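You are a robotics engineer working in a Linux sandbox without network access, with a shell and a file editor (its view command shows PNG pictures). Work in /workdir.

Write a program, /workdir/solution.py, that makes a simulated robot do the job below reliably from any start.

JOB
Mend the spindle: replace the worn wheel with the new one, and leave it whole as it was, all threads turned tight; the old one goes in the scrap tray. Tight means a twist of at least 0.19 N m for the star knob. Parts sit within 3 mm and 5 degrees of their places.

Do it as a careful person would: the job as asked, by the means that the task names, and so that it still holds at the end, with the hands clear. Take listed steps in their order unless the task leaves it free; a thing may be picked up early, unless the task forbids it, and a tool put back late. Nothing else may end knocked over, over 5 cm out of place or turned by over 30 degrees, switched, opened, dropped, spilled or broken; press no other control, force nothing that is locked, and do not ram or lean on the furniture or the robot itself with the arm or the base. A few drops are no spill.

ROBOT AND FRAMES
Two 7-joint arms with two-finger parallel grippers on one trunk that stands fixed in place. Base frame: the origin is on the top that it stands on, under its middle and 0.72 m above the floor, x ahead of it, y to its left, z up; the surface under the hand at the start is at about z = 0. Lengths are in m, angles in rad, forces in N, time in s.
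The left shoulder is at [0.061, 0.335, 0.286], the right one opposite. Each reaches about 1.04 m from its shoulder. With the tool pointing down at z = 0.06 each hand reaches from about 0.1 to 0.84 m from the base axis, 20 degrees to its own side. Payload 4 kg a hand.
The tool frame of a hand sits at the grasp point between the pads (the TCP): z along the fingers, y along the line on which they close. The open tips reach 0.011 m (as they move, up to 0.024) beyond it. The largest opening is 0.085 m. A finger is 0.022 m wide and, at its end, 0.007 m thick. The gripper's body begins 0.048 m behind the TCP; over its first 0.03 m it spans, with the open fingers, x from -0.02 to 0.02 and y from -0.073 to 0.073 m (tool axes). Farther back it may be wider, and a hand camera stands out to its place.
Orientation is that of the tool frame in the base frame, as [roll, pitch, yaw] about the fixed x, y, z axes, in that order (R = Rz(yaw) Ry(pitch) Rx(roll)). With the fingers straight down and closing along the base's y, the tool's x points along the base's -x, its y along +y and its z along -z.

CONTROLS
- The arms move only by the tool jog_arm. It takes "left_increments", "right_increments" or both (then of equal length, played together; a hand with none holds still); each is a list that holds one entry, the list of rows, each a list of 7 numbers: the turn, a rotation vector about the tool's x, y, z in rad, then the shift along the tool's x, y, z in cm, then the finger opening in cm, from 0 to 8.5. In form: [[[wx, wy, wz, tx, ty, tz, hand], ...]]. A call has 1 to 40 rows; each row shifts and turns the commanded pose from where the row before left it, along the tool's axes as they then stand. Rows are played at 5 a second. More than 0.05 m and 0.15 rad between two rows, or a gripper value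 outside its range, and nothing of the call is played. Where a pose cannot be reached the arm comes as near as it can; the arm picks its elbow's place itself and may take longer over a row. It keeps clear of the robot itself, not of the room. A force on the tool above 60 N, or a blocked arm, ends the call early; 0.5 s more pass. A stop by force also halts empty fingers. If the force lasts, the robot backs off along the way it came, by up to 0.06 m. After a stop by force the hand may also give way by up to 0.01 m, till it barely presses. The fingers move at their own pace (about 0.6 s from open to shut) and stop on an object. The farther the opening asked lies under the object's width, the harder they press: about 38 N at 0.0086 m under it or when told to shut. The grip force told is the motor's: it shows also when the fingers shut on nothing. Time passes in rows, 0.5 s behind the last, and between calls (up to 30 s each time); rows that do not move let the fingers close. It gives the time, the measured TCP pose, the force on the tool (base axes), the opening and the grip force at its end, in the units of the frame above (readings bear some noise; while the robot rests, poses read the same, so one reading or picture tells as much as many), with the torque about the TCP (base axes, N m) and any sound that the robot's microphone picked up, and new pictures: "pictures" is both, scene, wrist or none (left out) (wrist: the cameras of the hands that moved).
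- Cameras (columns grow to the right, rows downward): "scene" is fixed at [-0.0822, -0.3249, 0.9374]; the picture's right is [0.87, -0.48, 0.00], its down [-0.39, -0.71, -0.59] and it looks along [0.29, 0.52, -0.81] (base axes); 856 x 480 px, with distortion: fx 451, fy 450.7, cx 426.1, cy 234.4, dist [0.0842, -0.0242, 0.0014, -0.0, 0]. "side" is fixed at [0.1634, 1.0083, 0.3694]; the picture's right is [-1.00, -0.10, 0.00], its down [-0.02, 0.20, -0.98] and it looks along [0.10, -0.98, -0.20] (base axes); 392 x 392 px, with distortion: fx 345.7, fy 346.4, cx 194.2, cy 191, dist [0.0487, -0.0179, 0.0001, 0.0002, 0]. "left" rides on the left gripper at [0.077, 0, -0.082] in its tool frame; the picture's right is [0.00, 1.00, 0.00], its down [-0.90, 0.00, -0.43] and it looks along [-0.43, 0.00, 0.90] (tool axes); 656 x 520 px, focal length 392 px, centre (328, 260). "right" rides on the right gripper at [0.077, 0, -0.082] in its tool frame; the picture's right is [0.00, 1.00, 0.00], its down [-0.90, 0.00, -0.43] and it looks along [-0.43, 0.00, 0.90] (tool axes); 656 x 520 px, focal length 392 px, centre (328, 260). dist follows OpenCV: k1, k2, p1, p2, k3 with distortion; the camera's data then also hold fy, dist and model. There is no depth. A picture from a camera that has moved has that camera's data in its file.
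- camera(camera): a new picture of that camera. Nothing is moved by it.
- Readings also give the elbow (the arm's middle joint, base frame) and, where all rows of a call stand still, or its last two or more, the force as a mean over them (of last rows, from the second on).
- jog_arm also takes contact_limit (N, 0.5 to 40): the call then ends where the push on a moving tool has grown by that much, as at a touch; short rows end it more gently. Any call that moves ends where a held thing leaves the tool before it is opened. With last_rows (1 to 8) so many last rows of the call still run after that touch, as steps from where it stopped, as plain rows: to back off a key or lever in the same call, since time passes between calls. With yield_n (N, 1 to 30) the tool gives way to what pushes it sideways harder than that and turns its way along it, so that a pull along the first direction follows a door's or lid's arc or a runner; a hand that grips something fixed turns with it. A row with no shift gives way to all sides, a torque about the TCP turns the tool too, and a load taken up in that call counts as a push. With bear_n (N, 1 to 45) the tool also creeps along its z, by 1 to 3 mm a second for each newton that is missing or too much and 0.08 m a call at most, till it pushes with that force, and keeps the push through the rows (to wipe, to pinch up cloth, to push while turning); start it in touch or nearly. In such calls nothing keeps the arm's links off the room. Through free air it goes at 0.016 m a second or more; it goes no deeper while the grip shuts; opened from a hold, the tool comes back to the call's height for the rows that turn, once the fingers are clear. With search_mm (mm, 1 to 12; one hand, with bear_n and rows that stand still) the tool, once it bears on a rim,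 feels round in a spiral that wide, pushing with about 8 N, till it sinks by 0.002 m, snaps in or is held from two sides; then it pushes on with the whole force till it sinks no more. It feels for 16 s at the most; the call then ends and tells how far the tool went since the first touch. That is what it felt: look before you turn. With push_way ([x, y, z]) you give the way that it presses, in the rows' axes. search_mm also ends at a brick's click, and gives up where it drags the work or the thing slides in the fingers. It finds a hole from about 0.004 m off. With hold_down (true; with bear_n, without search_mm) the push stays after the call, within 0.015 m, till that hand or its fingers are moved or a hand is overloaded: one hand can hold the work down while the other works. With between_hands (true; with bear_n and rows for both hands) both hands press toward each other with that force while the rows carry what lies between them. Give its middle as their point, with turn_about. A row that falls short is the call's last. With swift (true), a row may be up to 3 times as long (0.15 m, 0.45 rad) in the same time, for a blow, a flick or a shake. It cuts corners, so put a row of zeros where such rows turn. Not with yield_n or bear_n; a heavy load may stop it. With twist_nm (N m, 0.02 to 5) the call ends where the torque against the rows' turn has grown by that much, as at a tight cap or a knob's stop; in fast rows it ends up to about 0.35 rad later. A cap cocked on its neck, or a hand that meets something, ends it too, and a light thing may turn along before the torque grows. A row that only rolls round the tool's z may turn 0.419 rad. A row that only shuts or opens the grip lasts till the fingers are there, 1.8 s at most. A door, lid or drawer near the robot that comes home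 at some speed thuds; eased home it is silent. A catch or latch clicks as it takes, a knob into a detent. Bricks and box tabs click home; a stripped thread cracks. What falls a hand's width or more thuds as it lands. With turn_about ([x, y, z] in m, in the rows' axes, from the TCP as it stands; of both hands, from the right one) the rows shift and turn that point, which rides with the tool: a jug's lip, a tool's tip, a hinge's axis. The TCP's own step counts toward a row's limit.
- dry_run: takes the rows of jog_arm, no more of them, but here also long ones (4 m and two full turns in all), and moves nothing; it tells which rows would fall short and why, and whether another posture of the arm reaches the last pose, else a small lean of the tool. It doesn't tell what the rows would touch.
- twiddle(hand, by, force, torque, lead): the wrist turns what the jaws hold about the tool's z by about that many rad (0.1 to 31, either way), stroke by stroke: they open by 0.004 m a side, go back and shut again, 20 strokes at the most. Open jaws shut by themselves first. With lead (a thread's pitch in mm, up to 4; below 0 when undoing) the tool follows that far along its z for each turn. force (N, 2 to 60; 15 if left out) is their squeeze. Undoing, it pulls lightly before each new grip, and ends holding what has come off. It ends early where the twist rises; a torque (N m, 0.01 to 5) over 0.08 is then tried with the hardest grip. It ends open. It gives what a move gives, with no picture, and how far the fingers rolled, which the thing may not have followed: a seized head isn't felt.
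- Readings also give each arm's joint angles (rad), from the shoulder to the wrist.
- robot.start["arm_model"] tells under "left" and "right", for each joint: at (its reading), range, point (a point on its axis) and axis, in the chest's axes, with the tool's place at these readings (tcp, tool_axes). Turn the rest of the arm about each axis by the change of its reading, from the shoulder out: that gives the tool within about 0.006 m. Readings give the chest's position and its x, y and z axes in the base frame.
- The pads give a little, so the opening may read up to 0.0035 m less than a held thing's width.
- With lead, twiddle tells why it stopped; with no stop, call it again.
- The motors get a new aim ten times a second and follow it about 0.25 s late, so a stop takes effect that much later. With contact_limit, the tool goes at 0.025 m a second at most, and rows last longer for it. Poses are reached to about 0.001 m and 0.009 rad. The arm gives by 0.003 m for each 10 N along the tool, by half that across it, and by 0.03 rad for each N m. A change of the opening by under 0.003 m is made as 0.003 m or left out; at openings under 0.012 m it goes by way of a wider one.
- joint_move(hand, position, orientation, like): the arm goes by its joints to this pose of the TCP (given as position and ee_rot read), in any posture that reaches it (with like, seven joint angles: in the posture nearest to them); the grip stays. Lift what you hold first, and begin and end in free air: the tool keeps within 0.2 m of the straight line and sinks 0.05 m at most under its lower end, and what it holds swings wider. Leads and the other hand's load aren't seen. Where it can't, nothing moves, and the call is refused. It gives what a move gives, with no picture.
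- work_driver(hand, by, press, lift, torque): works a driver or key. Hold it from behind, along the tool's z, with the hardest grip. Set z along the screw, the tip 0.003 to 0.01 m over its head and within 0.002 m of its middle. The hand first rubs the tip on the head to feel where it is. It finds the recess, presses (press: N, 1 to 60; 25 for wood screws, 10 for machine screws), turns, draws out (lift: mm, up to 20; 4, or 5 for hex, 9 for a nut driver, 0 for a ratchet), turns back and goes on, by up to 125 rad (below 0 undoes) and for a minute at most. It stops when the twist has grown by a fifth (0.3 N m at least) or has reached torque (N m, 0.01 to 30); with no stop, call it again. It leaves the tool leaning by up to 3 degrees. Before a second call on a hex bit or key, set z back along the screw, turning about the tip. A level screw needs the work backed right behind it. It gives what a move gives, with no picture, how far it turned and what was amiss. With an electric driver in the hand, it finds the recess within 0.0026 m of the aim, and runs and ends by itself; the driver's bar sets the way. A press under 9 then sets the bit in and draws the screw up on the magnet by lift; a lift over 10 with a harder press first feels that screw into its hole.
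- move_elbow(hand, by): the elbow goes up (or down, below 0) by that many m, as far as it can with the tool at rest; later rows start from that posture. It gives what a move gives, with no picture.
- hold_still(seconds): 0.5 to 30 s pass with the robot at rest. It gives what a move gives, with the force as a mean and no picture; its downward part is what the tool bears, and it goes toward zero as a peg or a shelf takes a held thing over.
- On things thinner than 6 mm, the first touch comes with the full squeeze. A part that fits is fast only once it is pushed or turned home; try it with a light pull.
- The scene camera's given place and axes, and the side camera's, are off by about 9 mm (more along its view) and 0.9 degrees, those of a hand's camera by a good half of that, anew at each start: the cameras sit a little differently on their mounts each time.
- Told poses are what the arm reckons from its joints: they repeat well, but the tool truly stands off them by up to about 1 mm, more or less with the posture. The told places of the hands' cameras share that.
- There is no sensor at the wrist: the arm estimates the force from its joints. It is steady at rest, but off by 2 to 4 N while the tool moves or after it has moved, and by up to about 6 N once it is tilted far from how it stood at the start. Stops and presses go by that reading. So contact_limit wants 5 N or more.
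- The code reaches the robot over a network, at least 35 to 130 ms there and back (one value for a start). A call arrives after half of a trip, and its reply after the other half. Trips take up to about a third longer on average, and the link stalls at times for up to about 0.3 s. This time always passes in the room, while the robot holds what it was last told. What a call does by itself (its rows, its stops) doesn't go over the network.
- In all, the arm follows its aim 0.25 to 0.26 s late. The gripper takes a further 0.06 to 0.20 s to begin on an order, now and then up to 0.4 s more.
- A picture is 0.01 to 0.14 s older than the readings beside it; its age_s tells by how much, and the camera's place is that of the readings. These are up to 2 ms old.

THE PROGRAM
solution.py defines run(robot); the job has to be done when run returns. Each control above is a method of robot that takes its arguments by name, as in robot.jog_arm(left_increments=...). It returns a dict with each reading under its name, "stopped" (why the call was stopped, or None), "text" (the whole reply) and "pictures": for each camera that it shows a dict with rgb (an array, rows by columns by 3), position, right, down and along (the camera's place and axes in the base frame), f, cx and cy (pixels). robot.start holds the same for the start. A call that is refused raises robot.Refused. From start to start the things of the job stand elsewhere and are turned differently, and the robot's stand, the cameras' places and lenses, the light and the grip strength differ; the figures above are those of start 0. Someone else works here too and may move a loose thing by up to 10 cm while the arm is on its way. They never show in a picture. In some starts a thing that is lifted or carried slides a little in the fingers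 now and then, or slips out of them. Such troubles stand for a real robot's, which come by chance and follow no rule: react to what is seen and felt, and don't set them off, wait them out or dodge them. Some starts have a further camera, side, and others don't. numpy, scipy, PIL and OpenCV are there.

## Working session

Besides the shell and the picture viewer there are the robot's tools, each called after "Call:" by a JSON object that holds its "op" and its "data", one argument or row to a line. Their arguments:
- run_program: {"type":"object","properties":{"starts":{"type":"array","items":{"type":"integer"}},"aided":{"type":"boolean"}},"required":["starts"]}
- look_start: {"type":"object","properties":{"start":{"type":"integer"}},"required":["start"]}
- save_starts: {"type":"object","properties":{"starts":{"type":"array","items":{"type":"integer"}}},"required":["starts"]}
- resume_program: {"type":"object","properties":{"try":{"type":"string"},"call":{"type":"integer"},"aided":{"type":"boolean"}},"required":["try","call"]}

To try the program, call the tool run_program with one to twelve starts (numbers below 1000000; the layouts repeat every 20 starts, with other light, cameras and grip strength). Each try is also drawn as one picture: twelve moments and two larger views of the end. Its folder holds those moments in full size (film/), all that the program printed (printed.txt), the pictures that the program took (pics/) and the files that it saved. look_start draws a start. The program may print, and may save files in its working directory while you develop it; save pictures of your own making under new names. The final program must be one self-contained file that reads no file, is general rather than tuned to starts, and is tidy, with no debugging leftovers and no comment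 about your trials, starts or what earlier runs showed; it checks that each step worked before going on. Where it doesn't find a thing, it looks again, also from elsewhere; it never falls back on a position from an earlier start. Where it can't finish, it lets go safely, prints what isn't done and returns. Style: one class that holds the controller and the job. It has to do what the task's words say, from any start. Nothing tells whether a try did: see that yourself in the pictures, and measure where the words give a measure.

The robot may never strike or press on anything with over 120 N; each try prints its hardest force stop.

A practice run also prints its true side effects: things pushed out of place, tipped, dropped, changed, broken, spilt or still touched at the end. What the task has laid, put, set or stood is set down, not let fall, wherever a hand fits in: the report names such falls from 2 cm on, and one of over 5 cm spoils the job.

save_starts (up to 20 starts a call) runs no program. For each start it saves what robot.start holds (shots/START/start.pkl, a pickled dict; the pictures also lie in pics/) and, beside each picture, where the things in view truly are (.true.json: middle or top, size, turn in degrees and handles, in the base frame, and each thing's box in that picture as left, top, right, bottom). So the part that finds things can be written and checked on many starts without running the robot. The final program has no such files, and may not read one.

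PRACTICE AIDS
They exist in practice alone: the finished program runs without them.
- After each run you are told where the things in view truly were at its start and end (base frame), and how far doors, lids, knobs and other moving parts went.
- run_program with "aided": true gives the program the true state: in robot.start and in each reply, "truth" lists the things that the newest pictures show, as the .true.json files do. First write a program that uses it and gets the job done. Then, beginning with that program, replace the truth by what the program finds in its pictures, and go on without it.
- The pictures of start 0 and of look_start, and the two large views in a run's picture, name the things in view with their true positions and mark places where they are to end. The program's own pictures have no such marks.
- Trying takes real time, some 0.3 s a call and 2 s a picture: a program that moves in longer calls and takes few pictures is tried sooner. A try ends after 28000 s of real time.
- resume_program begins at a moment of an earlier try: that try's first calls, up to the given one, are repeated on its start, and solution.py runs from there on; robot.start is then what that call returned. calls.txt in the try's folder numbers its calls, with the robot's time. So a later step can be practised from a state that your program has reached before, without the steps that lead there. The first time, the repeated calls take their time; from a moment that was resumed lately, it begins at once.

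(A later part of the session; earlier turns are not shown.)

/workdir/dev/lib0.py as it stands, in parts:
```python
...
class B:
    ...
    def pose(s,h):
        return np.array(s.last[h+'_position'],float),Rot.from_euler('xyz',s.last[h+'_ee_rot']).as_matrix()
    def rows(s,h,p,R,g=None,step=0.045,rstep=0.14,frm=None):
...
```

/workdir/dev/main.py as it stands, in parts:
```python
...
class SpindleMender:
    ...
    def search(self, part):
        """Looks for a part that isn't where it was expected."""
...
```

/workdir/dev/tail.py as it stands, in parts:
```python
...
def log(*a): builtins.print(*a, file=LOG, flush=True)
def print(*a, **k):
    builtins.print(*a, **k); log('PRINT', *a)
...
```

Call:
{"op": "run_program", "data": {
  "starts": [0,1,2,3,9,19],
  "aided": true
}}

```text
start 0: the program ran to its end; ended at 721 s after 302 calls; force stops 0; side effects: none; picture: runs/014_start0/film.png
truly, at the start (base frame, m): spacer ring middle [0.193, 0.07, 0.024], turned -90.0 degrees; new wheel middle [0.154, 0.23, 0.018], turned 78.0 degrees; clamping flange middle [0.193, 0.07, 0.071], turned -90.0 degrees; star knob middle [0.193, 0.07, 0.091], turned -90.0 degrees; worn wheel middle [0.193, 0.07, 0.046], turned -90.0 degrees; scrap tray top [0.218, -0.15, 0.004], turned -90.0 degrees; leaflet middle [0.515, 0.013, 0.133], turned -94.0 degrees; scrap tray middle [0.218, -0.15, 0.013], turned -90.0 degrees
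truly, at the end (base frame, m): spacer ring middle [0.193, 0.07, 0.024], turned -92.0 degrees; new wheel middle [0.194, 0.07, 0.046], turned 70.0 degrees; clamping flange middle [0.193, 0.07, 0.071], turned -92.0 degrees; star knob middle [0.193, 0.07, 0.091], turned 148.0 degrees; worn wheel middle [0.217, -0.15, 0.022], turned -49.0 degrees; scrap tray top [0.218, -0.15, 0.004], turned -90.0 degrees
clamping flange: the clamping flange caught on the shaft
clamping flange: the clamping flange caught on the shaft
clamping flange: the clamping flange caught on the shaft
The spindle is mended and the worn wheel is in the scrap tray.

start 1: the program ran to its end; ended at 715 s after 287 calls; force stops 0; side effects: none; picture: runs/014_start1/film.png
truly, at the start (base frame, m): spacer ring middle [0.228, -0.168, 0.024], turned -45.0 degrees; new wheel middle [0.117, -0.02, 0.018], turned 62.0 degrees; clamping flange middle [0.228, -0.168, 0.071], turned -45.0 degrees; star knob middle [0.228, -0.168, 0.091], turned -45.0 degrees; worn wheel middle [0.228, -0.168, 0.046], turned -45.0 degrees; scrap tray top [0.402, -0.305, 0.004], turned -45.0 degrees; leaflet middle [0.421, -0.048, 0.133], turned -39.0 degrees; scrap tray middle [0.402, -0.305, 0.013], turned -45.0 degrees
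truly, at the end (base frame, m): spacer ring middle [0.228, -0.168, 0.024], turned -45.0 degrees; new wheel middle [0.229, -0.168, 0.046], turned 87.0 degrees; clamping flange middle [0.228, -0.168, 0.071], turned 92.0 degrees; star knob middle [0.228, -0.168, 0.091], turned 74.0 degrees; worn wheel middle [0.403, -0.304, 0.022], turned 66.0 degrees; scrap tray top [0.402, -0.305, 0.004], turned -45.0 degrees; scrap tray middle [0.402, -0.305, 0.013], turned -45.0 degrees
The spindle is mended and the worn wheel is in the scrap tray.

start 2: the program ran to its end; ended at 731 s after 451 calls; force stops 2, the hardest at 60 N; side effects: ws worn on the floor; ws worn was dropped, not set down; picture: runs/014_start2/film.png
truly, at the start (base frame, m): spacer ring middle [0.193, 0.07, 0.024], turned -90.0 degrees; new wheel middle [0.155, 0.366, 0.018], turned -24.0 degrees; clamping flange middle [0.193, 0.07, 0.071], turned -90.0 degrees; star knob middle [0.193, 0.07, 0.091], turned -90.0 degrees; worn wheel middle [0.193, 0.07, 0.046], turned -90.0 degrees; scrap tray top [0.218, -0.15, 0.004], turned -90.0 degrees; leaflet middle [0.49, 0.023, 0.133], turned -77.0 degrees; scrap tray middle [0.218, -0.15, 0.013], turned -90.0 degrees
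truly, at the end (base frame, m): spacer ring middle [0.193, 0.07, 0.024], turned -89.0 degrees; new wheel middle [0.154, 0.367, 0.018], turned -22.0 degrees; clamping flange middle [0.201, 0.202, 0.007], turned -89.0 degrees; star knob middle [0.301, 0.028, 0.013], turned 3.0 degrees; worn wheel middle [0.064, 0.644, -0.693], turned -179.0 degrees; scrap tray top [0.218, -0.15, 0.004], turned -90.0 degrees; leaflet middle [0.49, 0.023, 0.133], turned -77.0 degrees; scrap tray middle [0.218, -0.15, 0.013], turned -90.0 degrees
worn wheel: the right hand stopped on its way: stopped in row 4 (right hand): the held thing left the tool; the commanded pose is now the measured one
worn wheel: the left hand stopped on its way: stopped in row 20 (left hand): the force on the tool passed its limit at 60 N (the readings are from after the stop); the commanded pose is now the measured one
worn wheel: the worn wheel is nowhere to be seen
worn wheel: the worn wheel is nowhere to be seen
worn wheel: the worn wheel is nowhere to be seen
worn wheel: the worn wheel is nowhere to be seen
worn wheel: the worn wheel is nowhere to be seen
worn wheel: the left hand stopped on its way: stopped in row 21 (left hand): the force on the tool passed its limit at 60 N (the readings are from after the stop); the commanded pose is now the measured one
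worn wheel: the worn wheel is nowhere to be seen
worn wheel: the worn wheel is nowhere to be seen
Stopped: the worn wheel could not be got to the tray. Not done: worn wheel to the tray, new wheel to the spindle, clamping flange to the spindle, star knob to the spindle

start 3: the program ran to its end; ended at 759 s after 289 calls; force stops 0; side effects: none; picture: runs/014_start3/film.png
truly, at the start (base frame, m): spacer ring middle [0.243, -0.03, 0.024], turned -90.0 degrees; new wheel middle [0.236, 0.179, 0.018], turned -80.0 degrees; clamping flange middle [0.243, -0.03, 0.071], turned -90.0 degrees; star knob middle [0.243, -0.03, 0.091], turned -90.0 degrees; worn wheel middle [0.243, -0.03, 0.046], turned -90.0 degrees; scrap tray top [0.268, -0.25, 0.004], turned -90.0 degrees; scrap tray middle [0.268, -0.25, 0.013], turned -90.0 degrees; leaflet middle [0.536, 0.041, 0.133], turned -99.0 degrees
truly, at the end (base frame, m): spacer ring middle [0.243, -0.03, 0.024], turned -90.0 degrees; new wheel middle [0.243, -0.03, 0.046], turned -107.0 degrees; clamping flange middle [0.243, -0.03, 0.071], turned -124.0 degrees; star knob middle [0.243, -0.03, 0.091], turned -135.0 degrees; worn wheel middle [0.268, -0.251, 0.022], turned -97.0 degrees; scrap tray top [0.268, -0.251, 0.004], turned -90.0 degrees
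The spindle is mended and the worn wheel is in the scrap tray.

start 9: the program ran to its end; ended at 682 s after 261 calls; force stops 0; side effects: none; picture: runs/014_start9/film.png
truly, at the start (base frame, m): spacer ring middle [0.243, 0.02, 0.024], turned -90.0 degrees; new wheel middle [0.158, -0.028, 0.018], turned 72.0 degrees; clamping flange middle [0.243, 0.02, 0.071], turned -90.0 degrees; star knob middle [0.243, 0.02, 0.091], turned -90.0 degrees; worn wheel middle [0.243, 0.02, 0.046], turned -90.0 degrees; scrap tray top [0.268, -0.2, 0.004], turned -90.0 degrees; leaflet middle [0.509, -0.068, 0.133], turned -103.0 degrees; scrap tray middle [0.268, -0.2, 0.013], turned -90.0 degrees
truly, at the end (base frame, m): spacer ring middle [0.243, 0.02, 0.024], turned -89.0 degrees; new wheel middle [0.244, 0.02, 0.046], turned 155.0 degrees; clamping flange middle [0.243, 0.02, 0.071], turned -91.0 degrees; star knob middle [0.243, 0.02, 0.091], turned 135.0 degrees; worn wheel middle [0.268, -0.201, 0.022], turned -94.0 degrees; scrap tray top [0.268, -0.2, 0.004], turned -90.0 degrees
The spindle is mended and the worn wheel is in the scrap tray.

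start 19: the program ran to its end; ended at 731 s after 305 calls; force stops 0; side effects: none; picture: runs/014_start19/film.png
truly, at the start (base frame, m): spacer ring middle [0.193, -0.03, 0.024], turned -90.0 degrees; new wheel middle [0.063, 0.222, 0.018], turned -42.0 degrees; clamping flange middle [0.193, -0.03, 0.071], turned -90.0 degrees; star knob middle [0.193, -0.03, 0.091], turned -90.0 degrees; worn wheel middle [0.193, -0.03, 0.046], turned -90.0 degrees; scrap tray top [0.218, -0.25, 0.004], turned -90.0 degrees; leaflet middle [0.503, -0.022, 0.133], turned -87.0 degrees; scrap tray middle [0.218, -0.25, 0.013], turned -90.0 degrees
truly, at the end (base frame, m): spacer ring middle [0.193, -0.03, 0.024], turned -89.0 degrees; new wheel middle [0.193, -0.029, 0.046], turned 63.0 degrees; clamping flange middle [0.193, -0.03, 0.071], turned -121.0 degrees; star knob middle [0.193, -0.03, 0.091], turned 178.0 degrees; worn wheel middle [0.218, -0.252, 0.022], turned -80.0 degrees; scrap tray top [0.218, -0.25, 0.004], turned -90.0 degrees
worn wheel: the left hand stopped on its way: stopped in row 8 (left hand): the held thing left the tool; the commanded pose is now the measured one
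The spindle is mended and the worn wheel is in the scrap tray.
```

```bash
cd /workdir; F='s/Tz=[-0-9.]*//;s/array//g;s/; the commanded pose is now the measured one//;s/jog_ //;s/stopped: stopped in//'; for k in 2 19; do echo == $k; grep -A34 ">carry worn wheel" runs/014_start$k/log.txt | grep -v "dry:" | sed "$F" | cut -c1-215 | tail -n +5 | head -24; done; echo; grep -B4 "passed its limit" runs/014_start2/log.txt | grep "#" | sed "$F" | cut -c1-200
```

```text
== 2
<height_on_spindle worn wheel = -0.000944824922972775
  #125 t=360 r p=[0.1916 0.0695 0.0854] w=0.0848 F=[1.0, 2.0, -1.0]  q=[ 1.   0.6 -0.4  1.9  0.3  0.7 -0.3] 
  #126 t=362 r p=[0.1925 0.0694 0.0582] w=0.0848 F=[0.6, 1.5, -1.5]  q=[ 1.   0.7 -0.4  1.9  0.4  0.6 -0.3] 
  #127 t=363 r p=[0.1919 0.0699 0.0579] w=0.0848 F=[1.2, 1.6, -1.6]  q=[ 1.   0.7 -0.4  1.9  0.4  0.6 -0.3] 
  #128 t=364 r p=[0.1919 0.0683 0.0579] w=0.0848 F=[1.1, 2.2, -1.8]  q=[ 1.   0.7 -0.4  1.9  0.4  0.6 -0.3] 
  #129 t=364 r p=[0.1924 0.0691 0.058 ] w=0.0848 F=[1.4, 2.0, -2.5]  q=[ 1.   0.7 -0.4  1.9  0.4  0.6 -0.3] 
  #130 t=366 r p=[0.1925 0.0695 0.0582] w=0.0524 F=[1.4, 2.0, -2.4]  q=[ 1.   0.7 -0.4  1.9  0.4  0.6 -0.3] 
  #131 t=368 r p=[0.1926 0.0701 0.15  ] w=0.0524 F=[0.0, 1.9, -2.6]  q=[ 0.9  0.5 -0.5  1.8  0.3  0.9 -0.2] inhand=[ 0.9  0.1 12. ] tilt=0 
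>put_in_tray
<put_in_tray = False
  #133 t=369 r p=[0.2703 0.1129 0.2434] w=0.0424 F=[1.0, 2.3, -1.3]  q=[ 0.9  0.5 -0.4  1.4  0.2  1.2 -0.2] inhand=[ 236.7 -203.2  218.2] tilt=91 ['heard: thud', 'stopped in row 4 (right hand): the held thing left t
PRINT worn wheel: the right hand stopped on its way: stopped in row 4 (right hand): the held thing left the tool
>back_off
   !!MOVED worn wheel (([0.184, 0.414, 0.027]), 91, 126.0) -> (([0.041, 0.648, 0.027]), 90, 121.0)
  #134 t=370 r p=[0.27   0.1131 0.2433] w=0.0544 F=[0.8, 2.4, -1.4]  q=[ 0.9  0.5 -0.4  1.4  0.2  1.2 -0.2] 
   !!MOVED worn wheel (([0.041, 0.648, 0.027]), 90, 121.0) -> (([0.035, 0.657, 0.027]), 90, 121.0)
   !!MOVED worn wheel (([0.035, 0.657, 0.027]), 90, 121.0) -> (([-0.011,  0.807, -0.415]), 74, 149.0)
  #136 t=371 r p=[0.2702 0.1131 0.2434] w=0.0544 F=[1.0, 2.1, -1.1]  q=[ 0.9  0.5 -0.4  1.4  0.2  1.2 -0.2] ['heard: thud']
>search worn wheel
   !!MOVED worn wheel (([-0.011,  0.807, -0.415]), 74, 149.0) -> (([ 0.056,  0.644, -0.693]), 90, -179.0)
  #137 t=372 r p=[0.2703 0.1131 0.2433] w=0.0852 F=[0.9, 1.9, -1.2]  q=[ 0.9  0.5 -0.4  1.4  0.2  1.2 -0.2] ['heard: thud, thud']
   !!MOVED worn wheel (([ 0.056,  0.644, -0.693]), 90, -179.0) -> (([ 0.064,  0.644, -0.693]), 90, -179.0)
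  #138 t=374 r p=[0.1915 0.0688 0.1497] w=0.0852 F=[0.0, 2.3, -0.8]  q=[ 0.9  0.5 -0.4  1.8  0.3  0.9 -0.2] 
<fit worn wheel = fit [0.192  0.0692 0.0339] share 0.20
== 19
<height_on_spindle worn wheel = -0.00015460841294562613
  #117 t=363 l p=[ 0.1918 -0.031   0.0852] w=0.0848 F=[-0.4, -1.2, -0.5]  q=[ 1.3  0.5  0.1  2.  -0.1  0.6  0.1] 
  #118 t=364 l p=[ 0.1912 -0.0301  0.0584] w=0.0848 F=[0.0, 0.1, 0.2]  q=[ 1.3  0.6  0.1  2.1 -0.1  0.5  0.1] 
  #119 t=365 l p=[ 0.193  -0.0303  0.0587] w=0.0848 F=[0.2, -0.3, -0.1]  q=[ 1.3  0.6  0.1  2.1 -0.1  0.5  0.1] 
  #120 t=366 l p=[ 0.1928 -0.0297  0.0574] w=0.0848 F=[-0.3, -1.6, 0.2]  q=[ 1.2  0.6  0.1  2.1 -0.1  0.5  0.1] 
  #121 t=367 l p=[ 0.1921 -0.0306  0.0584] w=0.0848 F=[0.9, -1.2, -0.3]  q=[ 1.3  0.6  0.1  2.1 -0.1  0.5  0.1] 
  #122 t=368 l p=[ 0.1923 -0.0306  0.0584] w=0.0533 F=[0.3, -0.5, 0.1]  q=[ 1.3  0.6  0.1  2.1 -0.1  0.5  0.1] 
  #123 t=370 l p=[ 0.1924 -0.0313  0.1493] w=0.0421 F=[0.5, 0.3, -0.3]  q=[ 1.3  0.4  0.1  2.  -0.   0.8  0. ] inhand=[ -1.2  -1.2 103.3] tilt=0 ['stopped in row 8 (left hand): the held thing left the tool']
PRINT worn wheel: the left hand stopped on its way: stopped in row 8 (left hand): the held thing left the tool
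>back_off
  #124 t=371 l p=[ 0.1922 -0.0314  0.1493] w=0.0541 F=[0.5, -0.3, -0.2]  q=[ 1.3  0.4  0.1  2.  -0.   0.8  0. ] 
  #126 t=372 l p=[ 0.1923 -0.0313  0.1503] w=0.0541 F=[0.8, -1.3, -1.1]  q=[ 1.3  0.4  0.1  2.  -0.   0.8  0. ] 
>search worn wheel
  #127 t=373 l p=[ 0.1923 -0.0314  0.1503] w=0.0853 F=[0.8, -1.3, -1.1]  q=[ 1.3  0.4  0.1  2.  -0.   0.8  0. ] 
  #128 t=374 l p=[ 0.1921 -0.0298  0.1503] w=0.0853 F=[0.4, -1.1, -0.5]  q=[ 1.3  0.4  0.1  2.  -0.   0.8  0. ] 
<fit worn wheel = fit [ 0.1927 -0.03    0.0277] share 0.64
<height_on_spindle worn wheel = -0.0002642647446273738
<is_at worn wheel = False
>take worn wheel set()
  #130 t=375 l p=[ 0.1929 -0.0305  0.1493] w=0.0853 F=[-0.8, -1.1, 0.9]  q=[ 1.3  0.4  0.1  2.  -0.   0.8  0. ] 
<fit worn wheel = fit [ 0.1925 -0.0301  0.0276] share 0.67
<height_on_spindle worn wheel = -0.00044543042307724004
  #132 t=376 l p=[ 0.1914 -0.0298  0.0857] w=0.0853 F=[-0.7, 0.7, 0.6]  q=[ 1.3  0.5  0.   2.  -0.   0.6  0. ] 
  #133 t=378 l p=[ 0.1922 -0.0307  0.0585] w=0.0853 F=[-0.3, 0.2, 0.6]  q=[ 1.2  0.6  0.   2.  -0.   0.5  0.1] 

  #169 t=413 l p=[0.6083 0.4792 0.2169] w=0.0852 F=[-0.8, 0.0, -0.9]  q=[-0.2  0.6  0.1  1.3 -0.1  1.2  0.4] ['stops so far: 1, the hardest at 60 N', 'stopped in row 20 (left hand): the force on the t
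  #378 t=648 l p=[0.6041 0.5154 0.2185] w=0.0852 F=[-1.3, 0.1, -0.7]  q=[-0.4  0.7 -0.2  1.2  0.2  1.2  0.1] ['stops so far: 2, the hardest at 60 N', 'stopped in row 21 (left hand): the force on the t
```

View /workdir/runs/014_start2/film.png

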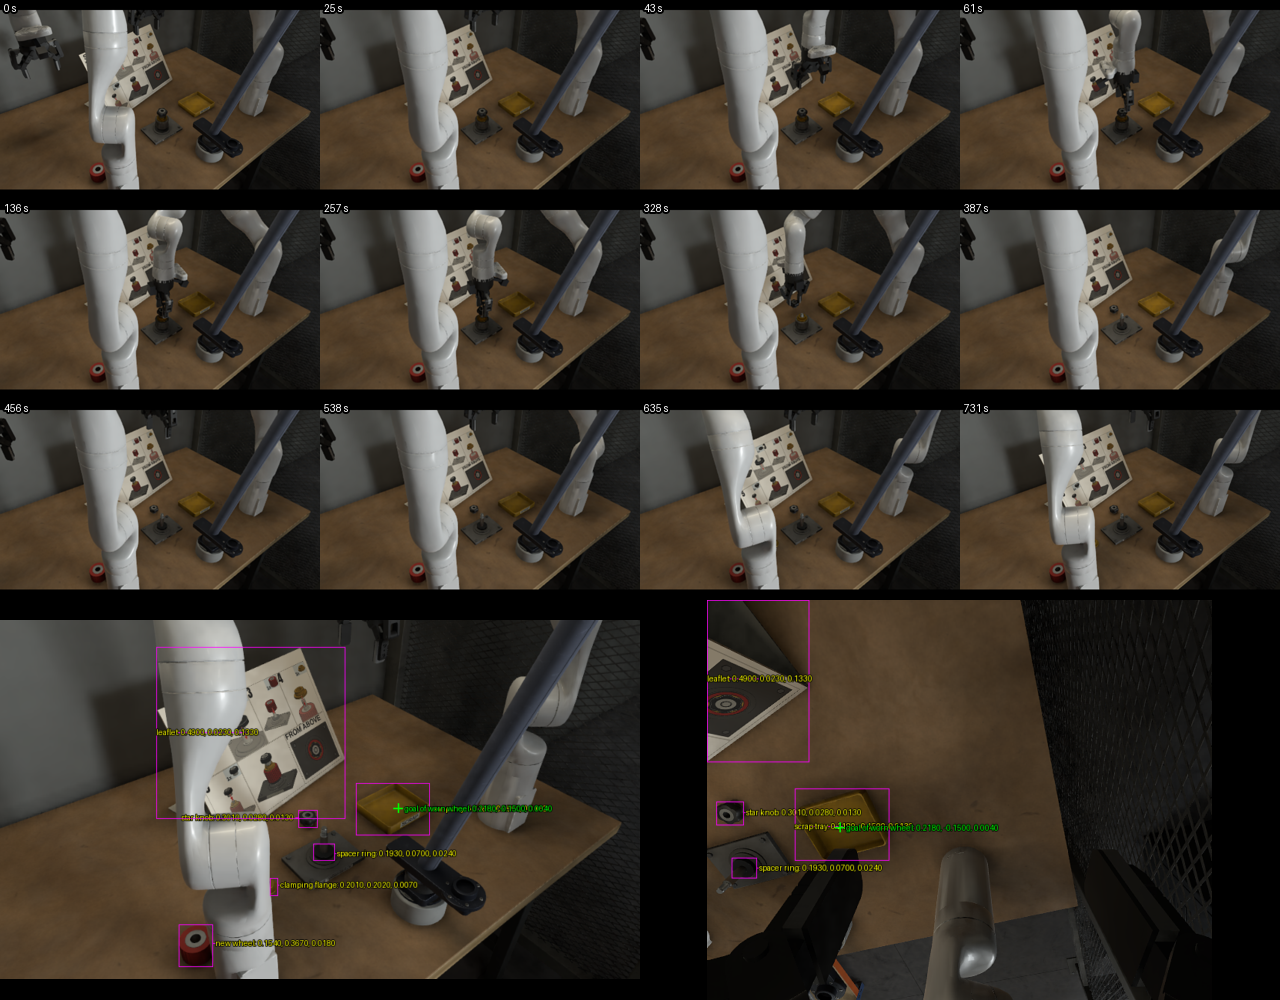

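```bash
cd /workdir && cat > ana.py <<'E'
import sys,re,glob,numpy as np
# usage: ana.py RUN [h]  -> slides, prints, held errors
for d in sorted(glob.glob(f'runs/{sys.argv[1]}_start*'),key=lambda d:int(d.split('start')[1])):
    prev=None; out=[]; part=''; errs=[]
    for l in open(d+'/log.txt'):
        if l.startswith('>take'): prev=None; part=l.split()[1]
        m=re.search(r'#(\d+) t=(\d+) .*p=\[([^\]]*)\] w=([\d.]+).*inhand=\[([^\]]*)\] tilt=(\d+)',l)
        if m:
            v=np.array(m[5].split(),float); t=int(m[6])
            if prev is not None and (np.linalg.norm(v-prev[0])>1.9 or abs(t-prev[1])>2): out.append(f"  #{m[1]} {part} z={m[3].split()[2]} w={m[4]} {prev[0]}/{prev[1]} -> {v}/{t}")
            prev=(v,t)
        if l.startswith('PRINT') and 'mended' not in l: out.append('  '+l[6:110].strip())
        if l.startswith('CAL'):
            n=[float(x) for x in re.findall(r'-?\d+\.\d*',l)]; out.append(f'  CAL {l.split()[1]} err {((np.array(n[6:8])-n[8:10])*1000).round(1)}')
        if l.startswith('HELD') and len(sys.argv)>2: out.append('  '+re.sub(r' +',' ',l.replace('array','').strip())[5:150])
    print(d[5:]); print('\n'.join(out[:int(sys.argv[2]) if len(sys.argv)>2 else 14]))
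E
python3 ana.py 014; python3 ana.py 014 40 | sed -n '/start0/,/start1/p' | head -24
```

```text
014_start0
  CAL right err [ 0.9 -0.5]
  #209 clamping z=0.129 w=0.0288 [ 0.2  0.2 23.1]/0 -> [-0.1 -0.5 23. ]/4
  clamping flange: the clamping flange caught on the shaft
  #217 clamping z=0.1287 w=0.0288 [-0.5 -0.2 22.4]/6 -> [-0.4 -0.3 23. ]/1
  clamping flange: the clamping flange caught on the shaft
  clamping flange: the clamping flange caught on the shaft
014_start1
  CAL left err [0.8 0.1]
  #85 star z=0.2497 w=0.0407 [ 0.5 -0.3 21.7]/0 -> [-1.4  0.1 21.7]/0
  #117 clamping z=0.0471 w=0.03 [-0.2 -0.1 23.5]/0 -> [-0.6 -0.2 24.1]/3
  #118 clamping z=0.0303 w=0.03 [-0.6 -0.2 24.1]/3 -> [-0.4 -0.4 23.3]/0
014_start2
  CAL right err [-1.  -0.7]
  #88 star z=0.2493 w=0.0396 [-2.7  0.1 21.2]/0 -> [-2.1  0.3 23.3]/0
  #91 star z=0.2499 w=0.0396 [-2.1  0.3 23.3]/0 -> [-2.4 -0.8 25.9]/0
  #115 clamping z=0.0702 w=0.0288 [ 0.6  0.3 23.6]/1 -> [ 0.5 -0.4 26.2]/1
  #133 worn z=0.2434 w=0.0424 [ 0.9  0.1 12. ]/0 -> [ 236.7 -203.2  218.2]/91
  worn wheel: the right hand stopped on its way: stopped in row 4 (right hand): the held thing left the to
  worn wheel: the left hand stopped on its way: stopped in row 20 (left hand): the force on the tool passe
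  worn wheel: the worn wheel is nowhere to be seen
  worn wheel: the worn wheel is nowhere to be seen
  worn wheel: the worn wheel is nowhere to be seen
  worn wheel: the worn wheel is nowhere to be seen
  worn wheel: the worn wheel is nowhere to be seen
  worn wheel: the left hand stopped on its way: stopped in row 21 (left hand): the force on the tool passe
  worn wheel: the worn wheel is nowhere to be seen
014_start3
  CAL left err [-0.1 -1.9]
014_start9
  CAL left err [-0.1 -0.3]
  #121 clamping z=0.0467 w=0.0301 [ 0.1  0.6 24.1]/0 -> [-0.2 -0.2 23.7]/3
  #122 clamping z=0.0304 w=0.0301 [-0.2 -0.2 23.7]/3 -> [ 0.4 -0.2 23.4]/0
014_start19
  CAL left err [-0.7 -0.2]
  #109 clamping z=0.0478 w=0.0296 [-0.7 -0.5 22.8]/1 -> [-0.4 -0.2 22.8]/4
  #110 clamping z=0.0292 w=0.0291 [-0.4 -0.2 22.8]/4 -> [-0.3 -0.5 22.2]/0
  worn wheel: the left hand stopped on its way: stopped in row 8 (left hand): the held thing left the tool
  #183 new z=0.2488 w=0.0528 [-0.8  0.5 16.2]/0 -> [-1.7 -0.8 15.8]/34
  #186 new z=0.0731 w=0.0525 [-1.7 -0.8 15.8]/34 -> [-1.2 -0.  16.3]/0
014_start0
  CAL right err [ 0.9 -0.5]
  star knob [ 0.8 0.4 34.2] 0.0 bias [0. 0. 0. 0.] true (([-0.1, -0.5, 34.6]), 0)
  clamping flange [-2. 0.6 32. ] 0.033 bias [0. 0. 0. 0.] true (([ 0.5, -0. , 30.1]), 1)
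  worn wheel [-2.3 0.5 31. ] 0.015 bias [0. 0. 0. 0.] true (([-1.3, 0.2, 30.1]), 1)
  worn wheel [-0. 0. 30.] 0.0 bias [ 0.4 -1.3 -3.6 -10.9] true (([-3.3, 0.2, 30.9]), 0)
  worn wheel [ 0.1 -0.6 29.6] -0.001 bias [ 0.4 -1.3 -3.6 -10.9] true (([-3.5, -0. , 31.3]), 0)
  new wheel [ 0.1 0.8 30.1] 0.0 bias [-0.3 0. 0.3 -1.6] true (([ 0.3, 0.3, 30. ]), 0)
  new wheel [ 0.2 0.5 29.4] -0.001 bias [-0.3 0. 0.3 -1.6] true (([ 1. , -0.1, 29.7]), 0)
  clamping flange [-0.1 1. 29.5] 0.0 bias [ 0.8 0.1 -0.7 -11. ] true (([-0.4, -0.4, 29. ]), 0)
  clamping flange [-4. 1. 32.3] 0.063 bias [ 0.8 0.1 -0.7 -11. ] true (([ 0.2, 0.2, 29.6]), 0)
  #209 clamping z=0.129 w=0.0288 [ 0.2  0.2 23.1]/0 -> [-0.1 -0.5 23. ]/4
  clamping flange: the clamping flange caught on the shaft
  clamping flange [-4.3 0.7 31.1] 0.179 bias [ 0.8 0.1 -0.7 -11. ] true (([-0.9, -0.2, 28.9]), 6)
  #217 clamping z=0.1287 w=0.0288 [-0.5 -0.2 22.4]/6 -> [-0.4 -0.3 23. ]/1
  clamping flange: the clamping flange caught on the shaft
  clamping flange [-4.4 0.7 31. ] 0.182 bias [ 0.8 0.1 -0.7 -11. ] true (([-1.8, 0.1, 28.8]), 1)
  clamping flange: the clamping flange caught on the shaft
  clamping flange [-4.3 0.5 31.4] 0.185 bias [ 0.8 0.1 -0.7 -11. ] true (([-1.8, -0.4, 28.7]), 1)
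  star knob [-0.3 0.4 34. ] 0.0 bias [ 0.7 0. -0.6 -3.8] true (([-0.8, -0. , 33.8]), 0)
  star knob [-1.1 0.9 34.5] 0.005 bias [ 0.7 0. -0.6 -3.8] true (([-0.1, -0.3, 33.7]), 1)
014_start1
```

```bash
cd /workdir && cat > dev/e11.py <<'E'
def run(robot):
    b=B(robot); h='right'
    def st(tag):
        l=b.last; p,R=b.pose(h); t=[t for t in l['truth'] if t['name']=='worn wheel' and 'centre' in t]
        print(tag,l['time_s'],p,'w',l[h+'_grip_width'],'gf',l[h+'_grasp_force'],[((R.T@(np.array(x['centre'])-p)*1000).round(1).tolist(),x['tilt']) for x in t],(l['stopped'] or '')[:60])
    st('start'); robot.camera(camera=h)
    for i in range(8):
        b.last=robot.jog_arm(right_increments=[b.rows(h,b.pose(h)[0]+[0.0195,0.011,0.0233] if i<4 else b.pose(h)[0]-[0.0195,0.011,0.0233],b.pose(h)[1],g=4.2)],pictures='none'); st('step')
        if b.last['stopped']: break
E
cat dev/lib0.py dev/e11.py > solution.py; sed -n 130,134p runs/014_start2/calls.txt
```

```text
130 365.6 s jog_arm
131 367.8 s jog_arm
132 368.0 s dry_run
133 369.3 s jog_arm
134 370.5 s jog_arm
```

Call:
{"op": "resume_program", "data": {
  "try": "014_start2",
  "call": 132,
  "aided": true
}}

```text
start 2: the program ran to its end; ended at 370 s after 3 calls; force stops 0; side effects: ws worn was dropped, not set down; picture: runs/015_start2/film.png
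truly, at the start (base frame, m): spacer ring middle [0.193, 0.07, 0.024], turned -90.0 degrees; new wheel middle [0.155, 0.366, 0.018], turned -24.0 degrees; clamping flange middle [0.193, 0.07, 0.071], turned -90.0 degrees; star knob middle [0.193, 0.07, 0.091], turned -90.0 degrees; worn wheel middle [0.193, 0.07, 0.046], turned -90.0 degrees; scrap tray top [0.218, -0.15, 0.004], turned -90.0 degrees; leaflet middle [0.49, 0.023, 0.133], turned -77.0 degrees; scrap tray middle [0.218, -0.15, 0.013], turned -90.0 degrees
truly, at the end (base frame, m): spacer ring middle [0.193, 0.07, 0.024], turned -91.0 degrees; new wheel middle [0.155, 0.366, 0.018], turned -24.0 degrees; clamping flange middle [0.201, 0.202, 0.007], turned -89.0 degrees; star knob middle [0.301, 0.028, 0.013], turned 3.0 degrees; worn wheel middle [0.271, 0.15, 0.018], turned 26.0 degrees; scrap tray top [0.218, -0.15, 0.004], turned -90.0 degrees; leaflet middle [0.49, 0.023, 0.133], turned -77.0 degrees; scrap tray middle [0.218, -0.15, 0.013], turned -90.0 degrees
start 368.0 [0.192  0.0698 0.1497] w 0.0524 gf 32.1 [([0.1, -0.1, 11.7], 0)] 
step 368.9 [0.2118 0.081  0.1744] w 0.0504 gf 2.6 [([44.1, 9.5, 101.7], 139)] 
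step 369.6 [0.2168 0.0838 0.1796] w 0.0424 gf 0.1 [([78.5, 32.0, 162.0], 180)] stopped in row 1 (right hand): the held thing left the tool;
```

```bash
cd /workdir; grep -n -B3 "^HELD clamping" runs/014_start0/log.txt | grep -E "#|fit" | cut -c1-110 | head -12; ls runs/014_start0/pics | grep png | sed -n 20,60p | tr '\n' ' '
```

```text
122-  #110 t=337 jog_ r p=[ 0.2996 -0.0195  0.0696] w=0.0293 F=[-0.4, 0.4, 1.1] Tz=0.08 q=[ 0.7  0.6 -0.3  2. 
123-<fit clamping flange = fit [-0.002   0.0006  0.032   0.0328] share 0.59
250-<fit clamping flange = fit [-0.0001  0.001   0.0295 -0.    ] share 0.51
251-<fit clamping flange = fit [ 0.0007  0.001   0.0289 -0.011 ] share 0.61
255-  #207 t=447 jog_ r p=[0.1928 0.07   0.1411] w=0.0288 F=[-1.1, -0.3, 2.1] Tz=0.09 q=[ 1.   0.5 -0.4  1.8  
256-<fit clamping flange = fit [-0.004   0.001   0.0323  0.0521] share 0.66
267-  #215 t=454 jog_ r p=[0.194  0.0712 0.1444] w=0.0288 F=[-1.3, 1.1, 1.8] Tz=0.05 q=[ 1.   0.5 -0.4  1.9  0
268-<fit clamping flange = fit [-0.0043  0.0007  0.0311  0.1681] share 0.73
279-  #223 t=461 jog_ r p=[0.1928 0.0688 0.1432] w=0.0288 F=[-1.4, 1.9, -0.3] Tz=0.0 q=[ 0.9  0.4 -0.4  2.   0
280-<fit clamping flange = fit [-0.0044  0.0007  0.031   0.1712] share 0.64
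291-  #231 t=469 jog_ r p=[0.1932 0.0686 0.143 ] w=0.0288 F=[2.8, 1.6, 0.4] Tz=0.13 q=[ 0.9  0.4 -0.4  2.   0.
292-<fit clamping flange = fit [-0.0043  0.0005  0.0314  0.1744] share 0.62
076_right.png 082_right.png 088_right.png 094_right.png 104_right.png 107_right.png 113_right.png 116_right.png 126_right.png 129_right.png 136_right.png 138_right.png 145_right.png 148_right.png 158_left.png 160_left.png 163_left.png 166_left.png 168_left.png 176_left.png 181_left.png 184_left.png 190_left.png 195_right.png 197_right.png 203_right.png 207_right.png 217_right.png 220_right.png 222_right.png 227_right.png 231_right.png 240_right.png 248_right.png 256_right.png 266_right.png 269_right.png 271_right.png 278_right.png 282_right.png 289_right.png 
```

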